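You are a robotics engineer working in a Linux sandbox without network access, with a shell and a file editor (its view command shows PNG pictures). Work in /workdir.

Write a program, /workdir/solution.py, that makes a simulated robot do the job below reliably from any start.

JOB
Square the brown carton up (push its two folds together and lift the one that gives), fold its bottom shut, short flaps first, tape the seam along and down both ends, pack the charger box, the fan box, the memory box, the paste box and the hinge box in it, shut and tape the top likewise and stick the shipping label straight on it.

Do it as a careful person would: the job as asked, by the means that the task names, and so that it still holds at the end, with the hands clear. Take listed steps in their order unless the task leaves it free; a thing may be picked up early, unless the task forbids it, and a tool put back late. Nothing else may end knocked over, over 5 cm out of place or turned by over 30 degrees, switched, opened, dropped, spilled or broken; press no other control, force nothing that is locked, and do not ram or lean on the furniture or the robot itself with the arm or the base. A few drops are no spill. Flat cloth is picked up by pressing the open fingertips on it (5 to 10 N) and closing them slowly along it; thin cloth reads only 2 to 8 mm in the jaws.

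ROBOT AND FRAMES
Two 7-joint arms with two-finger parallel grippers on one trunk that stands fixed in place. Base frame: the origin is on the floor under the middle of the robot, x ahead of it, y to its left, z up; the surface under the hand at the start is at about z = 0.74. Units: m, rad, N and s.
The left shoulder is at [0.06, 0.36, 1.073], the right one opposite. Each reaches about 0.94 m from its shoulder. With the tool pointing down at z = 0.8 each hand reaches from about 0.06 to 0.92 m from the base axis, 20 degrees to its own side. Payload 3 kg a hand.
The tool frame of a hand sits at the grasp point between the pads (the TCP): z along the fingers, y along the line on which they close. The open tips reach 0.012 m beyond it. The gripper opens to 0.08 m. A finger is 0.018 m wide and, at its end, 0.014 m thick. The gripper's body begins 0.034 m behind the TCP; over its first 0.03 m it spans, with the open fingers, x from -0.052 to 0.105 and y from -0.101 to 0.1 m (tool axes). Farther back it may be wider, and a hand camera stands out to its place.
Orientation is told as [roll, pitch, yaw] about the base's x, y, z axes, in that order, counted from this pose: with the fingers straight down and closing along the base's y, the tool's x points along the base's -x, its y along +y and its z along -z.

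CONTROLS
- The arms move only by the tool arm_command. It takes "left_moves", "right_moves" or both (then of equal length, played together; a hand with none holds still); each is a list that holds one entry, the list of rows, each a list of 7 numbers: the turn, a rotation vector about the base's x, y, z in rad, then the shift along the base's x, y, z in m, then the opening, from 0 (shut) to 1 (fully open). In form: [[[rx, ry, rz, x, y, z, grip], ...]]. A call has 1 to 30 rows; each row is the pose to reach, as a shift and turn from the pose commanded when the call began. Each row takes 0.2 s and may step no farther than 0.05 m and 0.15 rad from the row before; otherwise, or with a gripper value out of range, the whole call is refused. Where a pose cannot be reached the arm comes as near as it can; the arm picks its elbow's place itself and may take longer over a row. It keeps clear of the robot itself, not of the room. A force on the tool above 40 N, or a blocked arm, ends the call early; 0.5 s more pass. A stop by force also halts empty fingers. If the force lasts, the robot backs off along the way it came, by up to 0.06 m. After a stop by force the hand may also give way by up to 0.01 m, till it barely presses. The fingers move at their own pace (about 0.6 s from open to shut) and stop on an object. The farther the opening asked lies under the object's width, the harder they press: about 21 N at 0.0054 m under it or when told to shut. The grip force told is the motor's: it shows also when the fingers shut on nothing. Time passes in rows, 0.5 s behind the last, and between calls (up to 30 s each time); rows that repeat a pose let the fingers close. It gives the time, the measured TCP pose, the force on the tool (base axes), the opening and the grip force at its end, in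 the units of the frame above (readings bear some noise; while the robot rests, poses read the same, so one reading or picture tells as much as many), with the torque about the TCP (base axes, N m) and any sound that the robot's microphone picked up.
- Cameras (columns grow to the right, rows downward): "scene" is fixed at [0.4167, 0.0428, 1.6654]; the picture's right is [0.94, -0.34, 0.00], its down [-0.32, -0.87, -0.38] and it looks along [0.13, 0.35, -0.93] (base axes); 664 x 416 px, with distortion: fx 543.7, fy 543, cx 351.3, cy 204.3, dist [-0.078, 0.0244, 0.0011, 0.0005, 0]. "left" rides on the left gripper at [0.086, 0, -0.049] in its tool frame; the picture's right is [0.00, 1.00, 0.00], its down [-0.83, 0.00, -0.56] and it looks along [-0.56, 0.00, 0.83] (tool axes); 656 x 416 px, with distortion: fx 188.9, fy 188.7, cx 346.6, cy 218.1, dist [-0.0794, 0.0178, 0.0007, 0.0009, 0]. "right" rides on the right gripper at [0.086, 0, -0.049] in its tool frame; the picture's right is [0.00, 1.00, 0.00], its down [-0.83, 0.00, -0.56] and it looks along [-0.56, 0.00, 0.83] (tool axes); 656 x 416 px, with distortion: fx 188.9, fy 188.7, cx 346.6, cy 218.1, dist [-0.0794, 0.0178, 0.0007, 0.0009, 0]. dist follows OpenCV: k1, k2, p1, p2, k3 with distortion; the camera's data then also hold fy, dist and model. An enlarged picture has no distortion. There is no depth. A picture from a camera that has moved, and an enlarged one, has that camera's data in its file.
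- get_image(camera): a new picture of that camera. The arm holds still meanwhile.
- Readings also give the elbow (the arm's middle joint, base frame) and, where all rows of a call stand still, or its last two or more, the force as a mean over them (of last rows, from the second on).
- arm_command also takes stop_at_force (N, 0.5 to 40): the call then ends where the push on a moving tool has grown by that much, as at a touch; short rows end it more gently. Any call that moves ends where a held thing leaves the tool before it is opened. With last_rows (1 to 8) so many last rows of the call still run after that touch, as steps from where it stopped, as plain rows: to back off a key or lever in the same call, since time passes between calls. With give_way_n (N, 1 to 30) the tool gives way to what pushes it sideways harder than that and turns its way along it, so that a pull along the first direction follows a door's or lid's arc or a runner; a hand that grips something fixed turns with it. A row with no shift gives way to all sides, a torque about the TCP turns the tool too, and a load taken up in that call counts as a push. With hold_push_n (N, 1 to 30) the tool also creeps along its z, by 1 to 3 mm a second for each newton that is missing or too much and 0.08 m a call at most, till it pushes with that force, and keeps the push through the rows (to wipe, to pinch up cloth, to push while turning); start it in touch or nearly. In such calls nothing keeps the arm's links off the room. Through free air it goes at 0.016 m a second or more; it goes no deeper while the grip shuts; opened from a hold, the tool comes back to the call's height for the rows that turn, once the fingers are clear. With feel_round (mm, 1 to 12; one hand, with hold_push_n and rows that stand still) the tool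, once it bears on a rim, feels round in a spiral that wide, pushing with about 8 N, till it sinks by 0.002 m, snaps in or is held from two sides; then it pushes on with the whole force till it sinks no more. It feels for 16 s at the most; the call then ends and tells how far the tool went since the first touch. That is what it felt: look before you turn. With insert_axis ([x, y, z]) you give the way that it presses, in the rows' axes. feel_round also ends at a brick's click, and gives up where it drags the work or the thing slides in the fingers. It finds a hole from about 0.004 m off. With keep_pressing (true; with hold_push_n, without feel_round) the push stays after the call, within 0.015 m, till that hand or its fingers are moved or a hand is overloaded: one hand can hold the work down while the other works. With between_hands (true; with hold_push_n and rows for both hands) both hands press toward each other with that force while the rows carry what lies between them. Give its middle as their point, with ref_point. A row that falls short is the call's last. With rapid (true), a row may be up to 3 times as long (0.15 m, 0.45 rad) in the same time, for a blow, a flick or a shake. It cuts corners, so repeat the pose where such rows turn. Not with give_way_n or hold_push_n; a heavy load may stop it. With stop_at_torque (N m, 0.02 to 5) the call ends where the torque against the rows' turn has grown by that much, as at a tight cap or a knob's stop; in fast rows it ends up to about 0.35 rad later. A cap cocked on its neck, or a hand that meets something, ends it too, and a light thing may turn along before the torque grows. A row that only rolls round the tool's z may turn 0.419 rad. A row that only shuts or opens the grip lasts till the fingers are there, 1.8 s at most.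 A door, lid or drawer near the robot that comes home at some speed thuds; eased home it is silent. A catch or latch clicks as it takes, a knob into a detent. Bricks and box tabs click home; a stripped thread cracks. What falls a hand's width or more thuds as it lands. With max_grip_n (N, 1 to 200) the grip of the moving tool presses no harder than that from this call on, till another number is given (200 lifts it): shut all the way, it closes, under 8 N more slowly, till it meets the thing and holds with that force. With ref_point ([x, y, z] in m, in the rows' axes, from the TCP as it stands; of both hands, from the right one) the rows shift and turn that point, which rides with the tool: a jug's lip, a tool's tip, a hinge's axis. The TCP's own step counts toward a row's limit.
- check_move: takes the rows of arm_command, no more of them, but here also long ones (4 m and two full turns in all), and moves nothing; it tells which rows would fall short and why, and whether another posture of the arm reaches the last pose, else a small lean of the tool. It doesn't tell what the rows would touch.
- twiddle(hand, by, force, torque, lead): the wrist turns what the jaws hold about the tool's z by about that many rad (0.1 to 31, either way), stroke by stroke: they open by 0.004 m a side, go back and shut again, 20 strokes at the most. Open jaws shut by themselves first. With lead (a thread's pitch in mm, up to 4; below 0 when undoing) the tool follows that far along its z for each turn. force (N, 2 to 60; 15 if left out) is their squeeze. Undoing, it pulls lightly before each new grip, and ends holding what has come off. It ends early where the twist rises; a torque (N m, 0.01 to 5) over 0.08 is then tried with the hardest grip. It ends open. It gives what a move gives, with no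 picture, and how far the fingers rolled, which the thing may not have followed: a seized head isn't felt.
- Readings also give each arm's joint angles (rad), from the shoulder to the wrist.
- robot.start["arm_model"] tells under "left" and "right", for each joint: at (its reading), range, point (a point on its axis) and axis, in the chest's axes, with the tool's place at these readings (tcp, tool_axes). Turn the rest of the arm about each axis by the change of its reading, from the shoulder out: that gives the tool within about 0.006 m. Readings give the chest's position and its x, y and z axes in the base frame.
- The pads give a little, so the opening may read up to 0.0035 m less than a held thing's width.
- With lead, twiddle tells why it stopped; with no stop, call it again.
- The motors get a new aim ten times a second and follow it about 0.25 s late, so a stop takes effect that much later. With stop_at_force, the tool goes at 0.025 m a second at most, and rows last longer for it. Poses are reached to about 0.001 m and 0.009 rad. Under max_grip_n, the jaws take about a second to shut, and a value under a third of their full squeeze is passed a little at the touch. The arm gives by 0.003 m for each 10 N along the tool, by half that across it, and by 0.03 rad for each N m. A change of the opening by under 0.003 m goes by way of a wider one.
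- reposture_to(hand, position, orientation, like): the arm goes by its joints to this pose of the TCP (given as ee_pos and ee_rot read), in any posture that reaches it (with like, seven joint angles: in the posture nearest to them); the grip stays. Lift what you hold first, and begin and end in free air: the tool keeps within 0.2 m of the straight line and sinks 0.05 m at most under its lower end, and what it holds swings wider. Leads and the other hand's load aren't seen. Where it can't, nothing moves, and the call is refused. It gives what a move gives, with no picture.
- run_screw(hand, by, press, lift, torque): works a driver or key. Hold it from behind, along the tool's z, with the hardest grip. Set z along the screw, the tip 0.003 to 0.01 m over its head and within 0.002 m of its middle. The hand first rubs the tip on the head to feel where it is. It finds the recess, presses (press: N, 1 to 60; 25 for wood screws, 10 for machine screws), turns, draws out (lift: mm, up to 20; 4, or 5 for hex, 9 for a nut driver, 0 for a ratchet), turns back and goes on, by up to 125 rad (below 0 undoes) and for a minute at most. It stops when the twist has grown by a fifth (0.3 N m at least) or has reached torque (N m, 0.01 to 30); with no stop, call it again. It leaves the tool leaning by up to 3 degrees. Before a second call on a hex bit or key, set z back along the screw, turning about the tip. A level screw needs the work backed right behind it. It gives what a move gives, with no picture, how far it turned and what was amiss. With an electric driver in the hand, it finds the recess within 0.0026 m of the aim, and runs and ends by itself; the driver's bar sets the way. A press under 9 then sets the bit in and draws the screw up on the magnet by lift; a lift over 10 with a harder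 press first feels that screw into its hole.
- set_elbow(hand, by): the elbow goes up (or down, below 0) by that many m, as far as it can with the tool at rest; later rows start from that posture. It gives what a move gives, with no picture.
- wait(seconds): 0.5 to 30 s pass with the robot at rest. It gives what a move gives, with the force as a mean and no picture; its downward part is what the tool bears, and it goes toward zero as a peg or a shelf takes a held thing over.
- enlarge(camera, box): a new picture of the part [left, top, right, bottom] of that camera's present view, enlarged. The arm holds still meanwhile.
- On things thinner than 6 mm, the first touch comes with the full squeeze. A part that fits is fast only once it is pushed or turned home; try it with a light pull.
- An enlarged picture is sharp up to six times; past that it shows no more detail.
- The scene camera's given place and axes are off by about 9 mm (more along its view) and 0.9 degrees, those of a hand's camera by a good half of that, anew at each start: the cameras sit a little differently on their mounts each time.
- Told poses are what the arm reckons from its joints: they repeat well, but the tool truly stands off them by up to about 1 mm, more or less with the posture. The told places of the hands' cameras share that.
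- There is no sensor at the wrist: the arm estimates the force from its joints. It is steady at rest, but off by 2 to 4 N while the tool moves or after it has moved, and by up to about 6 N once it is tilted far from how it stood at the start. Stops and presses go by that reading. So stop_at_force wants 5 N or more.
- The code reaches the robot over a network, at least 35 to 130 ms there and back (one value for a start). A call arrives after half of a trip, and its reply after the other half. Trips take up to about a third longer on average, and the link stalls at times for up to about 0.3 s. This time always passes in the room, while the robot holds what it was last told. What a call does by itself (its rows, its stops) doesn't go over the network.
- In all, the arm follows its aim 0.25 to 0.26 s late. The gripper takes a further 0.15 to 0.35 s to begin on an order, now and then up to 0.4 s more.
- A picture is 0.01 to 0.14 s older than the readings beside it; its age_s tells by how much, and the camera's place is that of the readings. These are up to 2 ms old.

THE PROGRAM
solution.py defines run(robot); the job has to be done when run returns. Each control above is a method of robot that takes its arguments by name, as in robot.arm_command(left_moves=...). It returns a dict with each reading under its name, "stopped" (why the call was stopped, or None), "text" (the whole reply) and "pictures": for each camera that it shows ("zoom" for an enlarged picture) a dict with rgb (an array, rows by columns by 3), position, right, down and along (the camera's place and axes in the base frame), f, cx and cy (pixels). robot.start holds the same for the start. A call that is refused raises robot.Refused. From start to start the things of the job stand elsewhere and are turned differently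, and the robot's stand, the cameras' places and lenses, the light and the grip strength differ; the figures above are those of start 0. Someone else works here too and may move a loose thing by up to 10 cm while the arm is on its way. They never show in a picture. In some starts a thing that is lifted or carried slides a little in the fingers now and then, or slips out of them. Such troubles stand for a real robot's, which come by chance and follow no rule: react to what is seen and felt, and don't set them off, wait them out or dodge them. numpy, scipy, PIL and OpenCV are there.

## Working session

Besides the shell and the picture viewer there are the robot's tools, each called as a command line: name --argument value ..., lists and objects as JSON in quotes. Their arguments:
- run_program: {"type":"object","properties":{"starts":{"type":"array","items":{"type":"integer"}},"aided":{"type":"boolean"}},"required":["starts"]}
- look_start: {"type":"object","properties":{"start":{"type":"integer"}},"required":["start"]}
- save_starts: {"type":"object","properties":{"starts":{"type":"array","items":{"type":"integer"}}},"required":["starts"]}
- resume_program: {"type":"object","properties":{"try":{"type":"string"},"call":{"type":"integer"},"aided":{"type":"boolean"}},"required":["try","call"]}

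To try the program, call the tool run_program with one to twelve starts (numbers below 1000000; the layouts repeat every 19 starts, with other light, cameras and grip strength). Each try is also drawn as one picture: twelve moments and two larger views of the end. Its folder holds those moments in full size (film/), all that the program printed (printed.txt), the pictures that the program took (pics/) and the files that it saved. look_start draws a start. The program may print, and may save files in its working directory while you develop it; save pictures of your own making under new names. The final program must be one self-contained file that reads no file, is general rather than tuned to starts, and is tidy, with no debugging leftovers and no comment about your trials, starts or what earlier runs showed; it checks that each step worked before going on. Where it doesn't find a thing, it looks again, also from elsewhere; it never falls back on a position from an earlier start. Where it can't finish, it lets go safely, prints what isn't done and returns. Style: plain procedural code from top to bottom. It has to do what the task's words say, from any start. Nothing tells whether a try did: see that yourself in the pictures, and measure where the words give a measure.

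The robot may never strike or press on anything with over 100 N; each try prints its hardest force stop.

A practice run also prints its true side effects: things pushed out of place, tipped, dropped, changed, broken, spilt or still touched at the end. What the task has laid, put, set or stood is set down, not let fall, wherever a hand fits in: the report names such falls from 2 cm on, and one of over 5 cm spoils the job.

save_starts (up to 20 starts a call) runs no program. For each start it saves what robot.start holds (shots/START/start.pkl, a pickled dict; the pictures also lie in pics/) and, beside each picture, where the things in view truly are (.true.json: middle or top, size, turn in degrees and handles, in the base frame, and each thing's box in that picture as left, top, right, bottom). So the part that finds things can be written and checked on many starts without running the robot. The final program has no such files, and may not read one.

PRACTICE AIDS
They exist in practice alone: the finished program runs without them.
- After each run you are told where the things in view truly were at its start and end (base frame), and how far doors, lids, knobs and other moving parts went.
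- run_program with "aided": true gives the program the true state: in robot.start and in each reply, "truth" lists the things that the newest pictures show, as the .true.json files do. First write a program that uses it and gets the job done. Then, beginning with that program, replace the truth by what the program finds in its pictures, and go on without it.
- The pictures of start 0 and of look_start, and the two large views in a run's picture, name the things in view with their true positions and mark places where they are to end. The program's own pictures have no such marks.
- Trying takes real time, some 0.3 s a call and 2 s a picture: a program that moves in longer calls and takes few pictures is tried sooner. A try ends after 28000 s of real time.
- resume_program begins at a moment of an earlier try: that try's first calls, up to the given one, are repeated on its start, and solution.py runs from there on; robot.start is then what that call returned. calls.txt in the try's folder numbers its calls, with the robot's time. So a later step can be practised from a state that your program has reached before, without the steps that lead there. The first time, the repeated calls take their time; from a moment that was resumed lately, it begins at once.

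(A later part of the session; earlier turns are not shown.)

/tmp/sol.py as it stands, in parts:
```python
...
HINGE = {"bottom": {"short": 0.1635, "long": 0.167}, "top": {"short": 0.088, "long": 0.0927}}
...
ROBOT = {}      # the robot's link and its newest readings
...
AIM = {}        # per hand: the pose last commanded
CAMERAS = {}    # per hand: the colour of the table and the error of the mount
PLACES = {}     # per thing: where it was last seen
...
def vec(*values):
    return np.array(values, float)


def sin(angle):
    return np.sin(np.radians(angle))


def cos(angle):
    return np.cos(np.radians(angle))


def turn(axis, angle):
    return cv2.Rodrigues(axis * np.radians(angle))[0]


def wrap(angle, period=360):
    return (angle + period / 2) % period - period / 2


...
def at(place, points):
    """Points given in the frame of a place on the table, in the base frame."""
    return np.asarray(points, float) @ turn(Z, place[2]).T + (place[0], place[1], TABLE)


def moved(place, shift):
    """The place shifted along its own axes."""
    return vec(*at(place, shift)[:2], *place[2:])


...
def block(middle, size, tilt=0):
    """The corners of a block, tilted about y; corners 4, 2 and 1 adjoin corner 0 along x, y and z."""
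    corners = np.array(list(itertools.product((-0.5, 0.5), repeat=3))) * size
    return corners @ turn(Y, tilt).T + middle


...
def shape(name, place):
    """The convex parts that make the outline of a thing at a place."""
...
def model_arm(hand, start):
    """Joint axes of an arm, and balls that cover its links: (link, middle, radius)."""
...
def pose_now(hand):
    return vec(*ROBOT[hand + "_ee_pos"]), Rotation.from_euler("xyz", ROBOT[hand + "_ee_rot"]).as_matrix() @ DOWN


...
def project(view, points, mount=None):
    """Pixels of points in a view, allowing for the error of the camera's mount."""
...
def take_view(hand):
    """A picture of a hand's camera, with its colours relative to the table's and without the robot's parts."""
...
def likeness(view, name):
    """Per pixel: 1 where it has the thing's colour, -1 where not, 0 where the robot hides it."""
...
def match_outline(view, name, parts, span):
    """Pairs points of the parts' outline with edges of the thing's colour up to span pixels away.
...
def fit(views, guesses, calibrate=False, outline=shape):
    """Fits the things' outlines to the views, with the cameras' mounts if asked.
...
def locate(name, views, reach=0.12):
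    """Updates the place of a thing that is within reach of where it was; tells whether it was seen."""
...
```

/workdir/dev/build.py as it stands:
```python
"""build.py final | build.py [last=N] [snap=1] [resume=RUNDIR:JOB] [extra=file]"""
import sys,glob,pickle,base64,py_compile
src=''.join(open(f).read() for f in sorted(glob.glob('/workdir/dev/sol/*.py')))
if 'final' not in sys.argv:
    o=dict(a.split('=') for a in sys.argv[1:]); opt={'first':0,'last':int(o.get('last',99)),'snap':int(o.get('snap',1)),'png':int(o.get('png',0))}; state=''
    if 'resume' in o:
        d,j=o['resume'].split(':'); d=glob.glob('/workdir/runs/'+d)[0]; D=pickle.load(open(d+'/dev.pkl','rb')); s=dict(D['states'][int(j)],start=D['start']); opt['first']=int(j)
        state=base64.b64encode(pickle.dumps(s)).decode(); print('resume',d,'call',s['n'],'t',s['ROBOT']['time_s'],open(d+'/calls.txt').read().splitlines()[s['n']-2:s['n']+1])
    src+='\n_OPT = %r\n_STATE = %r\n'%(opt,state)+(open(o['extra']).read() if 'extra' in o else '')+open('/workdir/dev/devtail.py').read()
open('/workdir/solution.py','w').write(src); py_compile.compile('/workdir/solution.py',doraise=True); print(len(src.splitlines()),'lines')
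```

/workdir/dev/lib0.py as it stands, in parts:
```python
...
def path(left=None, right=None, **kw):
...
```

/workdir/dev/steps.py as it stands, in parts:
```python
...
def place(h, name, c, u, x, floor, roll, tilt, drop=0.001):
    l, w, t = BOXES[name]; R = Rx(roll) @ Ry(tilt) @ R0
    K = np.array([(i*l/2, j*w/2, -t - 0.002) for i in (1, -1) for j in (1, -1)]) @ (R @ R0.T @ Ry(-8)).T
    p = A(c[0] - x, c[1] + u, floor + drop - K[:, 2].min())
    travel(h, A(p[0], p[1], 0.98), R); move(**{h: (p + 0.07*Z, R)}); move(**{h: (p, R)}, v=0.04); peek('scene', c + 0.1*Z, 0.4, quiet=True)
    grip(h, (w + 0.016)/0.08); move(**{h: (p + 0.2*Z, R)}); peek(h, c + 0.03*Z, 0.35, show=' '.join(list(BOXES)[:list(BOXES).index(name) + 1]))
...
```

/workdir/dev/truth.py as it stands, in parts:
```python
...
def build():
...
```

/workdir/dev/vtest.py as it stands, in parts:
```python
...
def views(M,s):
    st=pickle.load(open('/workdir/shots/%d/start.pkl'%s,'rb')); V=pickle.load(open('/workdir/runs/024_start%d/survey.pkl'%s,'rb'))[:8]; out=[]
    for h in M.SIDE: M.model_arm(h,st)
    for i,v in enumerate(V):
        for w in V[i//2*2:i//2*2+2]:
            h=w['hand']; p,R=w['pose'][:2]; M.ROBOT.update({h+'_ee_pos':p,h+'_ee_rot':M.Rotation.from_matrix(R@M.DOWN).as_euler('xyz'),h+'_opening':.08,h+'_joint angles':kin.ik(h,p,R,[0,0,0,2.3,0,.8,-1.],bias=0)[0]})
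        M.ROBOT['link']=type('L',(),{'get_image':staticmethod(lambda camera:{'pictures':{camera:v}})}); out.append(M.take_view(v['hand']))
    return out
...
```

```bash
cd /workdir && cut -c1-220 runs/032_start5/log.txt; for s in 0 1 17; do echo == $s; grep -E "ERR|mount|shows|REFUSED|STOPPED|out of" runs/032_start$s/log.txt | cut -c1-170; done
```

```text
JOB 0 survey () at call 0
#1 t2 rp prepare:16<look:3<survey:3 r q(0.6,-0.0,0.1,2.0,0.2,1.4,0.6) dq0.06
#2 t3 rp prepare:16<look:3<survey:3 l q(0.0,-0.3,-0.0,2.3,0.0,1.5,0.0) dq0.01
#3 t4 mv prepare:21<look:3<survey:3 |l e(-0,0,-0) F(1,1,-1) o80.0 |r e(-0,-0,0) F(2,2,-1) o80.0
#6 t6 rp prepare:16<look:3<survey:12 l q(0.1,-0.1,0.0,2.1,-0.2,1.6,-0.4) dq0.02
#7 t7 rp prepare:16<look:3<survey:12 r q(0.6,0.3,0.0,1.6,0.0,1.7,0.1) dq0.00
#8 t8 mv prepare:21<look:3<survey:12 |l e(0,-0,0) F(1,-1,-1) o80.0 |r e(0,-0,0) F(-1,2,-1) o80.0
#11 t12 rp prepare:16<look:3<survey:12 l q(0.1,-0.3,-0.0,2.2,-0.0,1.2,-2.8) dq0.05
#12 t16 rp prepare:16<look:3<survey:12 r q(0.5,0.0,0.1,1.9,-0.0,1.2,-2.2) dq0.06
#13 t16 mv prepare:21<look:3<survey:12 |l e(-0,-0,0) F(0,1,-0) o80.0 |r e(-1,-0,0) F(0,3,-1) o80.0
#16 t19 rp prepare:16<look:3<survey:12 l q(0.0,-0.7,-0.0,2.5,-0.0,1.3,-1.6) dq0.02
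#17 t22 rp prepare:16<look:3<survey:12 r q(0.7,-0.3,0.0,2.2,0.0,1.2,-0.8) dq0.01
#18 t22 mv prepare:21<look:3<survey:12 |l e(0,-0,-0) F(-0,2,-1) o80.0 |r e(-0,-0,-0) F(1,3,-0) o80.0
    fit label q82 memory q97 paste q81 charger q74 fan q87 hinge q89 (cpu 2.9)
    fit gun q87 (cpu 0.2)
    fit flat q89 (cpu 0.2)
    fit leaflet q66 (cpu 0.1)
    survey 
      table (0.6150,0.1959,0.0)
      leaflet (0.7159,0.1561,0.0)
      gun (0.4525,-0.1117,10.0) ERR(0,-1) -0.0
      label (0.4121,0.4540,-2.3) ERR(1,-1) -0.3
      flat (0.3824,0.1584,12.5) ERR(1,-2) -0.5
      memory (0.5522,0.2331,95.2) ERR(1,-1) 0.2
      paste (0.6528,0.1579,89.8) ERR(2,-1) -0.2
      charger (0.5833,0.4182,108.2) ERR(1,-1) -0.8
      fan (0.6247,0.2998,80.0) ERR(2,-1) -0.0
      hinge (0.6413,0.0585,49.3) ERR(1,-1) -0.7
      feeder (0.4121,0.4540,-2.3)
      left mount (-1,-6,-4) (-0.1,0.2,0.4) table (0.08,0.18,4.94)
      right mount (-1,-2,3) (-0.0,-0.0,0.2) table (0.13,0.20,5.04) (cpu 5.6)
    END 0 bbf=0 bw=178 ftf=0 ltf=0 lw=2 rbf=-0 rw=2
JOB 1 square_up () at call 21
    plan_squaring ['(0.3750,0.1559,0.0)', {1: -1, -1: 1}] (cpu 6.4)
#22 t37 rp prepare:16<draw_flat:9<square_up:3 r q(0.7,0.1,0.1,2.5,0.3,0.5,0.4) dq0.10
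#23 t39 rp prepare:16<draw_flat:9<square_up:3 l q(0.1,-0.2,0.1,2.7,0.5,0.8,-0.0) dq0.02
#24 t41 mv prepare:21<draw_flat:9<square_up:3 |l e(-0,1,0) F(-0,2,-1) o0.0 |r e(0,0,-0) F(0,3,1) o0.0
    fit flat q58 (cpu 0.0)
    fit flat q58 (cpu 0.0)
    locate True flat (0.3839,0.1568,12.7) ERR(2,-3) -0.3  (cpu 0.1)
#27 t46 mv draw_flat:16 |l e(-0,1,0) F(1,2,-2) o0.0 |r e(-0,-0,-0) F(2,2,-0) o0.0
#28 t48 rp prepare:16<look:3<find:4 l q(0.0,-0.7,-0.0,2.5,-0.0,1.3,-1.5) dq0.02
#29 t51 rp prepare:16<look:3<find:4 r q(0.8,-0.3,-0.0,2.2,0.0,1.2,-0.8) dq0.01
#30 t52 mv prepare:21<look:3<find:4 |l e(-0,-0,-0) F(1,1,-2) o79.6 |r e(0,-0,0) F(1,2,-1) o80.0
    fit flat q91 (cpu 0.0)
    fit flat q91 (cpu 0.0)
    locate True flat (0.3750,0.1554,0.9) ERR(1,-3) -0.1  (cpu 0.1)
#33 t55 rp prepare:16<stand_up:3<square_up:3 r q(0.8,-0.2,0.0,2.7,0.3,0.5,-1.0) dq0.04
#34 t59 rp prepare:16<stand_up:3<square_up:3 l q(-0.5,-0.7,0.6,3.0,0.7,0.8,1.0) dq0.01
#35 t61 mv prepare:21<stand_up:3<square_up:3 |l e(0,0,0) F(1,-0,-1) o3.4 |r e(0,0,-0) F(-1,1,-2) o4.7
#36 t68 mv stand_up:4 |l e(0,4,0) F(1,13,-2) o3.4 |r e(-0,-4,-0) F(1,-10,2) o4.7
#37 t74 mv stand_up:8 |l e(0,1,0) F(0,2,-3) o3.4 |r e(-0,-1,-0) F(1,-3,1) o4.7
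#38 t81 mv stand_up:8 |l e(-0,0,-0) F(0,0,-4) o3.2 |r e(-0,-0,-0) F(-1,0,3) o4.6
#39 t85 mv stand_up:8 |l e(3,7,0) F(4,17,-4) o2.6 |r e(0,-7,-1) F(-4,-17,3) o4.2
#40 t95 wait stand_up:9 |l e(3,7,0) F(4,16,-4) o2.6 |r e(0,-6,-1) F(-3,-15,1) o4.1
#41 t102 mv stand_up:10 |l e(-0,0,1) F(0,0,-3) o3.4 |r e(-0,1,0) F(-2,0,2) o4.7
#42 t105 mv stand_up:10 |l e(0,0,-0) F(1,1,-3) o3.4 |r e(0,1,0) F(1,1,1) o4.7
    END 1 bbf=0 btf=0 bw=79 fbf=0 ftf=0 lbf=0 ltf=0 lw=101 rbf=0 rtf=-0 rw=101
JOB 2 fold_shut ('bottom',) at call 43
    best_place ['(0.4050,0.1209,0.0)'] (cpu 2.0)
#44 t111 rp prepare:16<look:3<find:4 l q(0.0,-0.7,-0.0,2.5,-0.0,1.3,-1.6) dq0.01
#45 t113 rp prepare:16<look:3<find:4 r q(0.7,-0.3,0.0,2.2,0.0,1.2,-0.8) dq0.04
#46 t115 mv prepare:21<look:3<find:4 |l e(0,-0,0) F(1,-1,-0) o80.0 |r e(0,-0,-0) F(0,1,-1) o79.7
    fit bottom q94 (cpu 0.1)
    fit bottom q94 (cpu 0.2)
    locate True bottom (0.3628,0.1348,42.3,-7.4,0.5,5.6,1.7,1.2) ERR(11,8) 1.3 bbf=0 bw=79 fbf=0 lbf=0 lw=101 rbf=0 rw=101 (cpu 0.4)
#49 t118 rp prepare:16<move_carton:15<fold_shut:2 r q(0.9,-0.2,0.0,2.4,-0.1,0.7,0.2) dq0.04
#50 t122 rp prepare:16<move_carton:15<fold_shut:2 l q(0.3,-0.6,0.0,2.7,0.2,1.2,0.9) dq0.02
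#51 t123 mv prepare:21<move_carton:15<fold_shut:2 |l e(0,-0,-0) F(1,1,-0) o40.0 |r e(-0,-0,0) F(3,1,2) o39.7
#52 t126 mv move_carton:16 |l e(-0,-0,-0) F(2,0,-1) o3.2 |r e(-0,0,-0) F(1,1,-0) o3.2
#53 t132 mv move_carton:18 |l e(0,-0,-0) F(1,2,-1) o40.2 |r e(-1,-0,0) F(1,2,0) o40.2
#54 t136 rp prepare:16<look:3<find:4 l q(0.0,-0.7,-0.0,2.5,-0.0,1.3,-1.5) dq0.03
#55 t139 rp prepare:16<look:3<find:4 r q(0.8,-0.3,-0.0,2.2,-0.0,1.2,-0.8) dq0.00
#56 t140 mv prepare:21<look:3<find:4 |l e(-0,0,0) F(2,1,-1) o80.0 |r e(0,-0,-0) F(2,2,-2) o80.0
    fit bottom q79 (cpu 0.2)
    fit bottom q79 (cpu 0.2)
    locate True bottom (0.4046,0.1214,2.1,-6.8,2.1,1.4,3.3,2.0) ERR(10,1) 2.1 bbf=-0 btf=1 bw=83 fbf=-0 lbf=0 lw=97 rbf=0 rw=97 (cpu 0.5)
#59 t143 rp prepare:16<push_flaps:3<fold_shut:6 r q(1.2,-0.1,0.0,2.3,-0.2,0.9,-0.3) dq0.01
#60 t145 rp prepare:16<push_flaps:3<fold_shut:6 l q(0.3,0.1,0.1,1.9,0.1,1.2,-1.1) dq0.07
#61 t147 mv prepare:21<push_flaps:3<fold_shut:6 |l e(-0,0,-0) F(1,1,-2) o29.2 |r e(0,0,-0) F(1,2,-0) o29.2
#62 t151 mv push_flaps:4 |l e(-1,0,2) F(-2,0,5) o80.0 |r e(1,1,3) F(5,2,4) o80.0
#63 t174 wait push_flaps:5 |l e(-0,0,1) F(-2,1,3) o80.0 |r e(1,1,2) F(4,1,4) o80.0
#64 t175 mv push_flaps:7 |l e(-0,1,-0) F(0,1,-2) o80.0 |r e(-0,0,-0) F(1,0,-2) o80.0
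#65 t178 rp prepare:16<look:3<find:4 l q(0.0,-0.7,-0.0,2.5,-0.0,1.3,-1.5) dq0.03
#66 t179 rp prepare:16<look:3<find:4 r q(0.7,-0.3,0.0,2.2,0.0,1.2,-0.8) dq0.01
#67 t180 mv prepare:21<look:3<find:4 |l e(0,0,-1) F(1,0,-0) o80.0 |r e(1,-0,0) F(3,1,0) o80.0
    fit bottom q70 (cpu 0.2)
    fit bottom q71 (cpu 0.2)
    locate True bottom (0.4083,0.1229,5.3,1.1,91.0,87.0,4.5,2.4) ERR(3,1) 4.3 bbf=-0 btf=1 bw=89 fbf=-0 lbf=88 lw=91 rbf=92 rw=91 (cpu 0.5)
    shows bottom 0.04 (cpu 0.0)
    shows bottom 0.00 (cpu 0.0)
#70 t182 rp prepare:16<push_flaps:3<fold_shut:11 r q(0.8,-0.2,-0.0,2.3,0.3,0.8,-1.1) dq0.01
#71 t184 rp prepare:16<push_flaps:3<fold_shut:11 l q(0.1,-0.6,0.1,2.7,0.4,1.0,-1.5) dq0.03
#72 t185 mv prepare:21<push_flaps:3<fold_shut:11 |l e(-0,-0,0) F(0,2,-2) o32.4 |r e(-0,-0,-0) F(1,2,0) o31.7
#73 t191 mv push_flaps:4 |l e(1,-0,5) F(-0,2,10) o32.4 |r e(-0,2,5) F(-2,0,15) o31.7
#74 t202 wait push_flaps:5 |l e(1,-0,5) F(0,2,9) o32.4 |r e(0,2,5) F(-2,-1,14) o31.8
#75 t204 mv push_flaps:7 |l e(-0,0,-0) F(1,2,-2) o32.4 |r e(-0,-0,0) F(1,1,2) o31.7
    END 2 bbf=53 btf=1 bw=92 fbf=53 ftf=1 lbf=89 lw=88 rbf=92 rw=88
STOPPED AS ASKED
== 0
      leaflet (0.8261,0.3151,-3.6) ERR(1,1) 0.4
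      gun (0.5514,-0.0609,10.4) ERR(-1,0) 0.4
      label (0.4191,0.5300,15.1) ERR(-2,-0) 0.1
      flat (0.5040,0.2556,3.8) ERR(-2,-0) -0.2
      memory (0.6945,0.2551,92.8) ERR(-0,1) -0.2
      paste (0.7701,0.3425,100.3) ERR(-1,1) -0.7
      charger (0.6907,0.4830,62.3) ERR(-2,1) 0.3
      fan (0.6644,0.3504,61.2) ERR(-2,0) 0.2
      hinge (0.6916,0.1290,122.4) ERR(-0,1) -0.6
      left mount (2,0,6) (0.4,-0.2,0.5) table (0.07,0.16,4.89)
      right mount (2,-1,-3) (0.2,0.2,-0.3) table (0.05,0.13,5.09) (cpu 5.2)
    locate True flat (0.5062,0.2515,3.8) ERR(0,-4) -0.2  (cpu 0.1)
    locate True flat (0.4070,0.1831,-11.4) ERR(-2,-1) -0.4  (cpu 0.1)
    locate True bottom (0.4222,0.1789,42.0,-7.7,1.2,2.5,3.4,1.3) ERR(9,10) 2.0 bbf=0 bw=79 fbf=0 lbf=0 lw=101 rbf=-0 rw=101 (cpu 0.4)
    locate True bottom (0.4952,0.1629,3.8,-6.5,2.5,1.4,2.3,1.5) ERR(11,2) 3.8 bbf=-0 btf=0 bw=82 fbf=-0 lbf=0 lw=98 rbf=-0 rw=98 (cpu 0.5)
    locate True bottom (0.4965,0.1620,1.3,-3.4,91.1,90.6,0.2,-1.8) ERR(3,0) 0.3 bbf=-1 btf=1 bw=88 fbf=-2 lbf=89 lw=92 rbf=90 rw=92 (cpu 0.5)
    shows bottom 0.10 (cpu 0.0)
    shows bottom 0.00 (cpu 0.0)
STOPPED AS ASKED
== 1
      gun (0.5512,-0.1625,10.0) ERR(-1,-2) -0.0
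      label (0.5243,0.4396,0.3) ERR(1,-0) 0.3
      flat (0.5133,0.1396,-0.1) ERR(0,-0) -0.1
      memory (0.6989,0.1351,90.9) ERR(1,0) -0.1
      paste (0.6594,0.0284,90.0) ERR(0,-1) 2.0
      charger (0.7224,0.3947,28.6) ERR(0,-0) 0.6
      fan (0.6991,0.2349,2.1) ERR(1,-0) 0.1
      hinge (0.7321,-0.0082,165.3) ERR(1,-0) 0.3
      left mount (1,-2,-4) (-0.2,0.4,-0.5) table (0.04,0.18,4.71)
      right mount (2,3,-2) (0.5,0.0,-0.1) table (0.06,0.19,4.84) (cpu 5.4)
    locate True flat (0.5132,0.1386,0.2) ERR(0,-1) 0.2  (cpu 0.1)
    locate True flat (0.4036,0.0788,-11.7) ERR(-0,-1) -0.7  (cpu 0.1)
    locate True bottom (0.4192,0.0785,42.7,-7.3,1.3,6.2,2.3,3.0) ERR(10,8) 1.7 bbf=0 bw=79 fbf=0 lbf=0 ltf=0 lw=101 rbf=-0 rw=101 (cpu 0.4)
    locate True bottom (0.4850,0.0598,0.5,-2.1,3.7,2.0,1.8,3.6) ERR(6,-0) 0.5 bbf=-0 btf=0 bw=86 fbf=-0 lbf=0 lw=94 rbf=-0 rw=94 (cpu 0.5)
    locate True bottom (0.4851,0.0590,0.8,0.8,176.5,85.8,1.2,2.1) ERR(3,-0) 0.8 bbf=-0 btf=1 bw=90 fbf=-0 lbf=93 lw=90 rbf=87 rw=90 (cpu 0.5)
    shows bottom 0.10 (cpu 0.0)
    shows bottom 0.00 (cpu 0.0)
STOPPED AS ASKED
== 17
      gun (0.6521,-0.1616,10.5) ERR(0,-1) 0.5
      label (0.5946,0.4280,0.7) ERR(-1,-0) 0.7
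      flat (0.6302,0.1437,2.8) ERR(-1,-1) -0.2
      memory (0.8156,0.1298,-0.7) ERR(1,1) 1.3
      paste (0.8139,0.0594,164.4) ERR(1,0) -0.6
      charger (0.7671,0.3986,93.2) ERR(-1,1) 0.2
      fan (0.8033,0.2439,8.8) ERR(0,1) -0.2
      hinge (0.8284,-0.0006,1.3) ERR(1,1) 0.3
      left mount (3,-0,2) (0.5,0.1,-0.2) table (0.05,0.15,4.81)
      right mount (1,4,1) (0.3,-0.2,-0.4) table (0.10,0.18,4.90) (cpu 5.1)
    locate True flat (0.6316,0.1433,2.5) ERR(1,-2) -0.5  (cpu 0.1)
    locate True flat (0.5011,0.1079,-0.3) ERR(-1,-1) -0.3  (cpu 0.1)
    locate True bottom (0.5177,0.0853,41.9,-8.0,2.1,1.9,1.7) ERR(10,9) 0.9 bbf=0 bw=79 fbf=0 lbf=0 lw=101 rbf=0 rw=101 (cpu 0.4)
    locate True bottom (0.5664,0.0728,4.4,-7.0,2.8,1.4) ERR(12,3) 4.4 bbf=-0 btf=1 bw=81 fbf=-0 lbf=0 lw=99 rbf=0 rw=99 (cpu 0.5)
    locate True bottom (0.5684,0.0716,1.2,-3.8,86.3,90.5,-0.3,-1.1) ERR(3,1) 0.2 bbf=-1 btf=1 bw=88 fbf=-1 lbf=88 lw=92 rbf=91 rw=92 (cpu 0.5)
    shows bottom 0.09 (cpu 0.0)
    shows bottom 0.00 (cpu 0.0)
STOPPED AS ASKED
```

```bash
cd /workdir
ls runs/032_start5/pics | head -40 | tr '\n' ' '; cat > dev/rv.py <<'E'
"""offline replay of a run's views"""
import os; os.environ['OMP_NUM_THREADS']='1'; os.environ['OPENBLAS_NUM_THREADS']='1'
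import sys,glob,pickle,copy,types,numpy as np,cv2
np.set_printoptions(precision=3,suppress=True,linewidth=220)
def load():
    src=''.join(open(f).read() for f in sorted(glob.glob('/workdir/dev/sol/*.py'))); M=types.ModuleType('sol'); open('/tmp/sol.py','w').write(src); exec(compile(src,'/tmp/sol.py','exec'),M.__dict__); cv2.setNumThreads(1); return M
class Run:
    def __init__(s,pat,M=None):
        s.d=glob.glob('/workdir/runs/'+pat)[0]; s.D=pickle.load(open(s.d+'/dev.pkl','rb')); s.M=M or load(); s.V={v['n']:v for v in s.D['views']}
        files=sorted(f for f in glob.glob(s.d+'/pics/*.png') if not os.path.basename(f).startswith('000'))[-len(s.V):]
        for v,f in zip(s.D['views'],files): v['file']=f; assert v['camera'] in f,(f,v['camera'])
        for h in s.M.SIDE: s.M.model_arm(h,s.D['start'])
    def state(s,n):
        M=s.M; v=s.V[n]
        for k,x in (('PLACES','places'),('CAMERAS','cameras'),('ROBOT','robot')): getattr(M,k).clear(); getattr(M,k).update(copy.deepcopy(v[x]))
        for h in M.SIDE: M.AIM[h]=(*M.pose_now(h),M.ROBOT[h+'_opening']/.08)
    def view(s,n):
        M=s.M; v=s.V[n]; s.state(n); p=dict(v['pic'],rgb=cv2.imread(v['file'])[:,:,::-1],n=n)
        M.ROBOT['link']=types.SimpleNamespace(get_image=lambda camera:{'pictures':{camera:p}}); return M.take_view(v['camera'])
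    def truth(s,*ns):
        return {t['name']:t for n in ns for t in (s.V[n]['truth'] or [])}
    def carton(s,ns,near):
        """true place of the standing carton (x,y,yaw,skew) from wall centres/inside"""
        T=s.truth(*ns); M=s.M; t=T.get('brown carton inside'); w=[T[k] for k in T if k.endswith(' wall') and 'carton' in k]
        if not t or not w: return None
        lw=w[0]['now'] if 'back' not in w[0]['name'] else 180-w[0]['now']; yaw=near+M.wrap(t['yaw']-near,180); up=t['top'][2]>.87
        skew=(90-lw)*(1 if up else -1); front=M.turn(M.Z,t['yaw'])@M.vec(0,-1,0); sgn=np.sign(front@M.turn(M.Z,yaw)[:,1])
        return M.vec(*M.moved(M.vec(*t['top'][:2],yaw),(-sgn*.075*M.sin(skew),sgn*.075*(1-M.cos(skew)),0)),skew)
def draw(M,v,things,k=2,like=None,crop=None):
    im=np.clip(v['rgb'],0,255).astype(np.uint8)[:,:,::-1]
    if like: im=np.dstack([(127+120*M.likeness(v,like)).astype(np.uint8)]*3)
    im=cv2.resize(im,None,fx=k,fy=k,interpolation=cv2.INTER_CUBIC); im[cv2.resize(v['free'],None,fx=k,fy=k)<.5,1]//=2; pts=[]
    for i,(n,p) in enumerate(things):
        for part in (M.shape(n,p) if isinstance(n,str) else p):
            h=cv2.convexHull(M.project(v,part).astype(np.float32),returnPoints=False)[:,0]; P=np.vstack([np.linspace(part[a],part[b],6) for a,b in zip(h,np.roll(h,-1))]); q=(M.project(v,P)+.5)*k-.5; pts.append(q)
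            cv2.polylines(im,[np.round(q*16).astype(np.int32)],True,((255,255,0),(0,0,255),(0,255,0))[i%3],1,cv2.LINE_AA,4)
    if crop:
        c=(np.vstack(pts).min(0)+np.vstack(pts).max(0))/2; im=cv2.getRectSubPix(im,crop,tuple(np.round(c)+.5))
    return im
E
cat > /tmp/a.py <<'E'
import sys; sys.path.insert(0,'/workdir/dev')
from rv import *
rows=[]
for pat,ns in (('032_start5',[68,69]),('032_start17',[57,58])):
    R=Run(pat); M=R.M; V=[R.view(n) for n in ns]; M.locate('bottom',V); p=M.PLACES['bottom']; t=R.carton(ns,0); print(p,t)
    rows.append(np.hstack([draw(M,v,[('bottom',p)],2,crop=(640,480)) for v in V]))
cv2.imwrite('/workdir/v/a.png',np.vstack(rows))
E
python3 /tmp/a.py
```

```text
000_left.json 000_left.png 000_right.json 000_right.png 000_scene.json 000_scene.png 004_left.json 004_left.png 005_right.json 005_right.png 010_left.json 010_left.png 011_right.json 011_right.png 016_left.json 016_left.png 017_right.json 017_right.png 022_left.json 022_left.png 023_right.json 023_right.png 024_scene.json 024_scene.png 029_left.json 029_left.png 030_right.json 030_right.png 037_left.json 037_left.png 038_right.json 038_right.png 055_scene.json 055_scene.png 060_left.json 060_left.png 061_right.json 061_right.png 073_left.json 073_left.png [ 0.408  0.123  5.279  1.104 91.017 87.048  4.494  2.353] [ 0.406  0.122  1.    -0.9  ]
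[ 0.566  0.073  4.373 -7.015  2.829 -0.057  0.087  1.449] [ 0.566  0.071  0.    -8.9  ]
```

View /workdir/v/a.png

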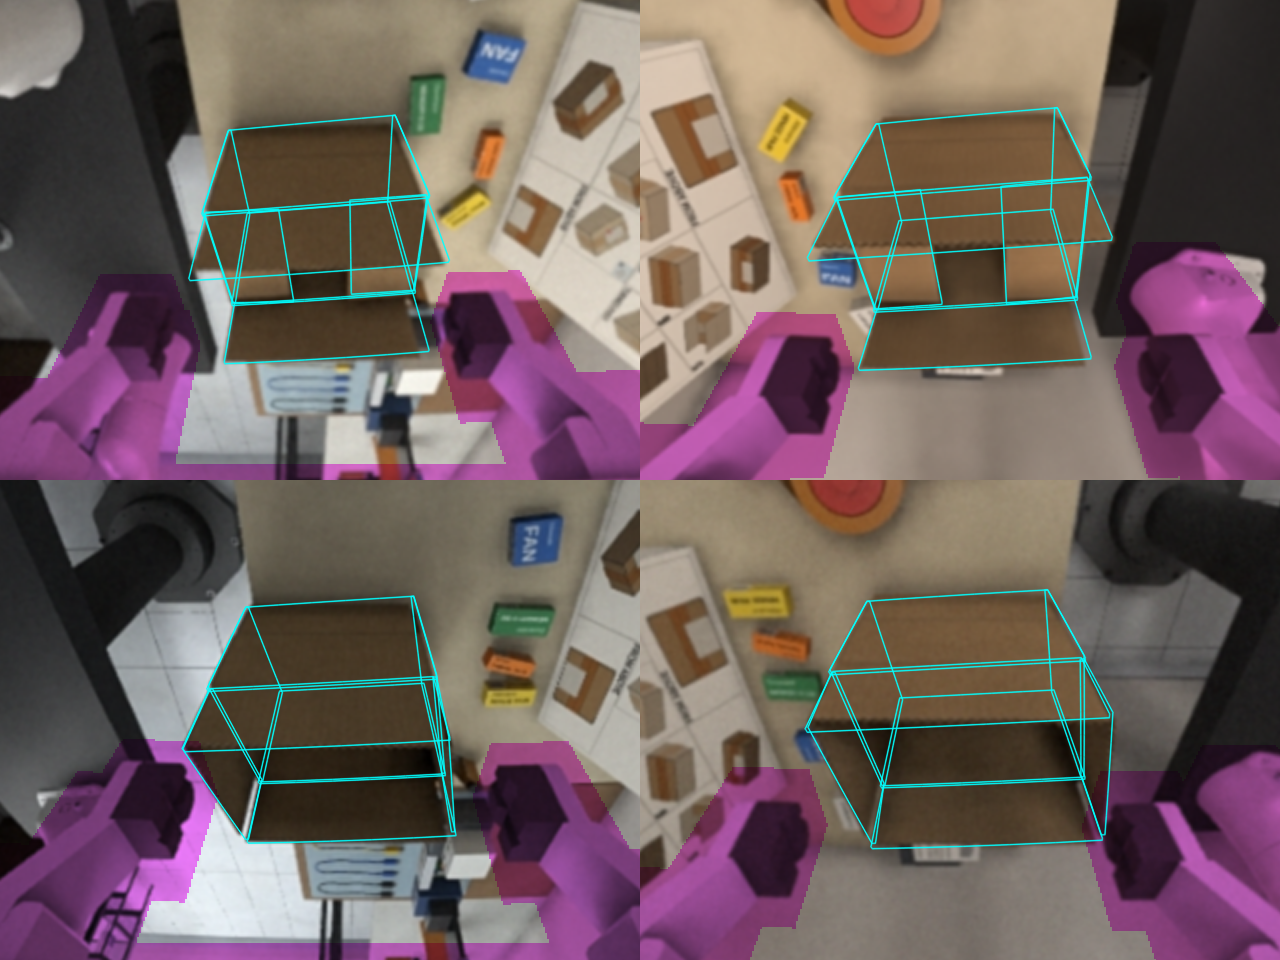

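```bash
cd /workdir && cat > /tmp/a.py <<'E'
import sys; sys.path.insert(0,'/workdir/dev')
from rv import *
rows=[]
for pat,ns in (('032_start5',[68,69]),('032_start17',[57,58])):
    R=Run(pat); M=R.M; V=[R.view(n) for n in ns]; t=M.vec(*R.carton(ns,0),*M.PLACES['bottom'][4:]); p,q=M.fit(V,{'bottom':t})['bottom']; print(p,q,t)
    ims=[]
    for v in V:
        im=draw(M,v,[('bottom',t)],2,like='bottom')
        w,nn,f,s=M.match_outline(v,'bottom',M.shape('bottom',t),12)
        for a,b in zip(f,s): cv2.circle(im,tuple(np.round((a+.5)*2-.5).astype(int).tolist()),2,(0,0,255) if b>.3 else (0,255,0),-1)
        c=f.mean(0)*2; ims.append(cv2.getRectSubPix(im,(560,400),tuple(np.round(c)+.5)))
    rows.append(np.hstack(ims))
cv2.imwrite('/workdir/v/a.png',np.vstack(rows))
E
python3 /tmp/a.py
```

```text
[ 0.408  0.123  5.305  1.128 91.021 86.984  4.54   2.248] 0.7111801242236024 [ 0.406  0.122  1.    -0.9   90.    90.     3.251  1.988]
[ 0.566  0.073  4.367 -7.012  2.808 -0.023  0.069  1.504] 0.8866666666666667 [ 0.566  0.071  0.    -8.9    0.044  2.052  1.891  1.719]
```

View /workdir/v/a.png

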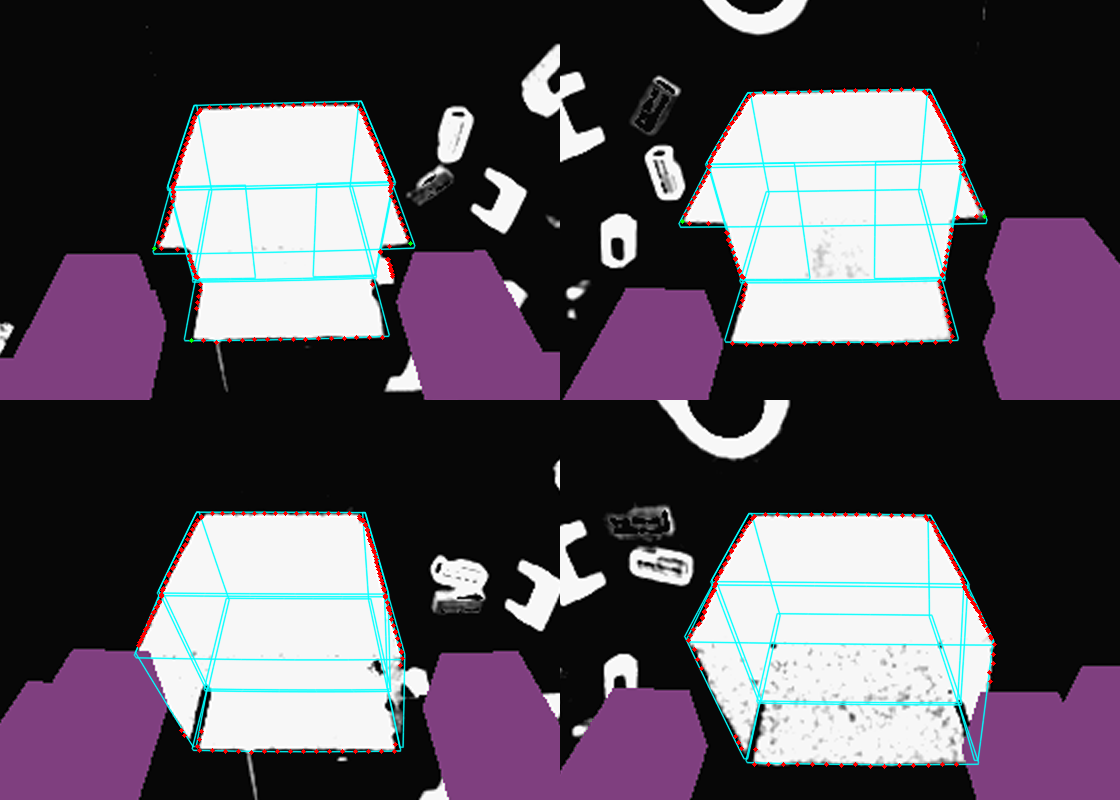

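```bash
cd /workdir && cat > /tmp/a.py <<'E'
import sys; sys.path.insert(0,'/workdir/dev')
from rv import *
for gam in (1,2.2):
  for pat,ns in (('032_start5',[68,69]),('032_start17',[57,58]),('032_start1',[68,69]),('032_start0',[68,69])):
    R=Run(pat); M=R.M; V=[R.view(n) for n in ns]; t=M.vec(*R.carton(ns,0),*np.round(M.PLACES['bottom'][4:]/90)*90)
    for v in V:
        v['rgb']=255*(v['rgb']/255)**gam
        parts=M.shape('bottom',t); w,nn,f,s=M.match_outline(v,'bottom',parts,4); P=w@np.vstack(parts); r=np.sum((M.project(v,P)-f)*nn,1); part=w.argmax(1)//8
        d=np.round(np.degrees(np.arctan2(nn[:,1],nn[:,0]))/90).astype(int)%4
        print(gam,pat[4:],v['hand'][0],' '.join('p%d%s:%.1f(%d)'%(k,'RDLU'[j],np.median(r[m]),m.sum()) for k in range(8) for j in range(4) for m in [(part==k)&(d==j)&(s>.3)] if m.sum()>2))
    print('    ',M.fit(V,{'bottom':t})['bottom'],t[:4])
E
python3 /tmp/a.py
```

```text
1 start5 l p0R:1.8(19) p1L:2.2(21) p2R:1.8(14) p2L:2.3(14) p2U:1.2(16) p4R:-0.9(4) p5L:1.1(6) p6R:2.7(10) p6D:0.6(4) p6L:3.1(10) p7R:1.7(10) p7D:0.5(15) p7L:3.1(10)
1 start5 r p0L:0.9(23) p1R:1.2(22) p3R:1.5(13) p3L:1.2(13) p3U:0.2(16) p4L:-0.3(9) p5R:0.1(10) p6R:1.8(10) p6D:0.6(16) p6L:2.1(8) p7R:1.8(10) p7D:1.2(4) p7L:1.6(10)
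     (array([ 0.408,  0.123,  5.304,  1.128, 91.036, 87.009,  4.472,  2.24 ]), np.float64(0.7111801242236024)) [ 0.406  0.122  1.    -0.9  ]
1 start17 l p0R:1.4(16) p1L:1.6(15) p2R:1.4(14) p2L:1.8(14) p2U:0.7(16) p4R:1.4(22) p5L:1.3(14) p6R:-0.0(10) p6L:0.8(10) p7D:0.5(16)
1 start17 r p0L:2.0(13) p1R:1.5(13) p3R:1.5(13) p3L:2.0(12) p3U:0.4(16) p4L:1.1(25) p5R:1.7(16) p6D:0.4(15) p7R:0.9(10) p7L:1.8(10)
     (array([ 0.566,  0.073,  4.391, -7.004,  2.81 , -0.033,  0.037,  1.488]), np.float64(0.8866666666666667)) [ 0.566  0.071  0.    -8.9  ]
1 start1 l p0R:1.0(17) p1L:1.9(22) p2R:1.2(13) p2L:2.2(14) p2U:0.2(16) p4R:-0.6(4) p5L:1.3(7) p6R:1.6(9) p6D:1.2(3) p6L:3.1(9) p7R:0.8(10) p7D:0.9(15) p7L:3.0(9)
1 start1 r p0L:0.8(21) p1R:1.2(22) p3R:1.4(12) p3L:1.4(12) p3U:-0.0(16) p4L:-0.1(9) p5R:0.1(9) p6R:1.9(7) p6D:0.7(16) p6L:2.2(10) p7R:2.0(10) p7D:0.6(4) p7L:2.1(9)
     (array([ 0.485,  0.059,  0.883,  0.696, 87.57 , 86.502,  1.162,  2.053]), np.float64(0.7160493827160493)) [0.482 0.059 0.    0.1  ]
1 start0 l p0R:1.3(18) p1L:1.1(21) p2R:1.4(14) p2L:1.1(14) p2U:0.3(16) p4R:0.4(3) p5L:-0.1(7) p6R:1.7(10) p6D:1.1(4) p6L:1.7(9) p7R:1.6(10) p7D:-0.6(16) p7L:1.9(10)
1 start0 r p0L:1.6(23) p1R:1.0(22) p3R:1.2(12) p3L:1.8(13) p3U:0.1(16) p4L:1.2(9) p5R:0.1(10) p6R:2.0(10) p6D:0.3(16) p6L:2.5(7) p7R:1.4(9) p7D:2.4(5) p7L:2.1(9)
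     (array([ 0.497,  0.162,  1.372, -3.423, 91.124, 90.558,  0.183, -1.774]), np.float64(0.7264437689969605)) [ 0.497  0.162  1.    -2.   ]
2.2 start5 l p0R:1.6(19) p1L:2.0(21) p2R:1.7(14) p2L:2.1(14) p2U:1.0(16) p4R:-0.9(4) p5L:0.9(6) p6R:2.5(10) p6D:0.4(4) p6L:2.9(10) p7R:1.6(10) p7D:0.3(15) p7L:2.9(10)
2.2 start5 r p0L:0.7(23) p1R:1.1(22) p3R:1.4(13) p3L:1.1(13) p3U:0.0(16) p4L:-0.2(9) p5R:0.2(10) p6R:1.7(10) p6D:0.4(16) p6L:1.9(8) p7R:1.8(10) p7D:1.2(4) p7L:1.5(10)
     (array([ 0.408,  0.123,  4.627,  0.752, 91.961, 87.648,  3.632,  1.857]), np.float64(0.7230769230769231)) [ 0.406  0.122  1.    -0.9  ]
2.2 start17 l p0R:1.2(16) p1L:1.4(15) p2R:1.3(14) p2L:1.6(14) p2U:0.6(16) p4R:1.2(22) p5L:1.1(14) p6R:-0.3(10) p6L:0.6(10) p7D:0.3(16)
2.2 start17 r p0L:1.9(13) p1R:1.5(13) p3R:1.5(13) p3L:1.9(12) p3U:0.3(16) p4L:0.9(25) p5R:1.9(16) p6D:0.3(15) p7R:1.1(10) p7L:1.8(10)
     (array([ 0.566,  0.073,  3.756, -7.227,  2.761, -0.272,  0.207,  0.825]), np.float64(0.8933333333333333)) [ 0.566  0.071  0.    -8.9  ]
2.2 start1 l p0R:0.8(17) p1L:1.8(22) p2R:1.0(13) p2L:2.0(14) p2U:0.1(16) p4R:-0.6(4) p5L:1.1(7) p6R:1.4(9) p6D:1.1(3) p6L:2.8(9) p7R:0.8(10) p7D:0.6(15) p7L:2.8(9)
2.2 start1 r p0L:0.7(21) p1R:1.2(22) p3R:1.4(12) p3L:1.2(12) p3U:-0.2(16) p4L:-0.1(9) p5R:0.2(9) p6R:1.8(7) p6D:0.6(16) p6L:2.1(10) p7R:1.8(10) p7D:0.5(4) p7L:2.0(9)
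     (array([  0.485,   0.059,   0.881,   0.679, 158.84 ,  85.177,   0.898,   1.583]), np.float64(0.7275541795665634)) [0.482 0.059 0.    0.1  ]
2.2 start0 l p0R:1.2(18) p1L:0.9(21) p2R:1.3(14) p2L:1.0(14) p2U:0.2(16) p4R:0.5(3) p5L:-0.2(7) p6R:1.6(10) p6D:0.9(4) p6L:1.5(9) p7R:1.7(10) p7D:-0.7(16) p7L:1.7(10)
2.2 start0 r p0L:1.4(23) p1R:0.9(22) p3R:1.1(12) p3L:1.7(13) p3U:-0.0(16) p4L:1.3(9) p5R:0.1(10) p6R:1.9(10) p6D:0.2(16) p6L:2.4(7) p7R:1.4(9) p7D:2.6(5) p7L:2.0(9)
     (array([ 0.497,  0.162,  1.161, -3.241, 91.739, 90.4  , -0.115, -2.311]), np.float64(0.7750759878419453)) [ 0.497  0.162  1.    -2.   ]
```

```bash
cd /workdir && cat > /tmp/a.py <<'E'
import sys; sys.path.insert(0,'/workdir/dev')
from rv import *
from scipy.optimize import least_squares
M=load(); sin,cos,vec,block,turn,Z,X=M.sin,M.cos,M.vec,M.block,M.turn,M.Z,M.X
def parts(d,place):
    HS,HL,WS,WL,FS,FL,FLS,FLL=d[:8]/1000; out=[]
    for (kind,az),angle in zip((("short",0),("short",180),("long",90),("long",270)),place[4:]):
        s=kind=='short'; hinge=vec(HS if s else HL,0,M.HINGE['bottom'][kind]); F=FLS if s else FLL
        wall=block(hinge*(1,1,.5),(.0035,WS if s else WL,hinge[2])); flap=block(hinge+F/2*vec(-sin(angle),0,cos(angle)),(.0035,FS if s else FL,F),-angle)
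        out+=[p@turn(Z,az).T for p in (wall,flap)]
    return [M.at(place,p+np.outer(p[:,1],X)*sin(place[3])) for p in out[::2]+out[1::2]]
S=[]
for s in (0,1,5,17):
    R=Run('032_start%d'%s,M)
    for ns,near in (([47,48],40),([57,58],0),([68,69],0)):
        V=[R.view(n) for n in ns]
        for v in V: v['hand']=v['hand']+str(s); v['mount']=M.CAMERAS[v['hand'][:-len(str(s))]]['mount']
        S.append([V,vec(*R.carton(ns,near),*np.round(M.PLACES['bottom'][4:]/90)*90)])
for V,_ in S:
    for v in V: M.CAMERAS[v['hand']]={'mount':v['mount']}
T=np.array([t for _,t in S]); P=T.copy(); d0=vec(112,76.8,150,220,146,216,76,76,0); d=d0.copy(); sc=vec(.001,.001,1,1,1,1,1,1)
for span in (5,3):
    pairs=[(i,v,*M.match_outline(v,'bottom',parts(d,P[i]),span)) for i,(V,_) in enumerate(S) for v in V]
    def res(x):
        d=x[:9]; c=x[9:].reshape(-1,8); C=[np.vstack(parts(d,p)) for p in T+c*sc]
        return np.r_[np.concatenate([(np.sum((M.project(v,w@C[i])-f)*n,1)-d[8])[s>.3] for i,v,w,n,f,s in pairs]),(c*(.5,.5,2,2,1,1,1,1)).ravel(),(d-d0)*(5,5,.1,.1,.1,.1,.5,.5,0)]
    r=least_squares(res,np.r_[d,((P-T)/sc).ravel()],loss='soft_l1',f_scale=.5,max_nfev=12); d=r.x[:9]; P=T+r.x[9:].reshape(-1,8)*sc; print(d,np.median(abs(r.fun)))
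print(((P-T)/sc).round(1))
E
python3 /tmp/a.py
```

```text
[111.953  76.81  150.517 222.994 145.294 216.102  75.749  76.107   0.715] 0.33503965374574085
[111.98   76.785 150.52  223.13  145.253 216.416  75.749  76.117   0.722] 0.33935924914351645
[[-1.  -0.3  0.8  0.1 -0.1 -0.5  1.2  0.3]
 [-0.6  0.8  0.7  0.6  0.2  0.4  0.2 -0.5]
 [-0.5 -0.1  0.2  0.2 -0.  -0.1 -1.1 -1.7]
 [ 0.3 -0.9  0.4 -0.1 -0.1  1.4  0.5  1.9]
 [ 0.5 -0.8  0.   0.9  0.2  0.9 -0.8  0.4]
 [ 0.9 -0.7  0.9  0.5 -0.1 -0.1 -0.7  0.7]
 [ 0.7 -2.4  0.   0.5  0.   0.7  0.1  1.8]
 [ 0.6 -1.3  0.6  0.7  0.6 -0.1 -0.8  0.6]
 [ 0.6 -1.8  0.5  0.2 -0.1 -0.1 -0.9  0.6]
 [-0.2 -0.8 -0.2  0.  -1.5 -0.5  0.2  0.8]
 [-0.4  0.   0.4  0.1  0.1  0.1 -1.1 -0.5]
 [ 0.2 -0.2 -0.2 -0.1 -0.1 -0.1 -1.6 -1. ]]
```

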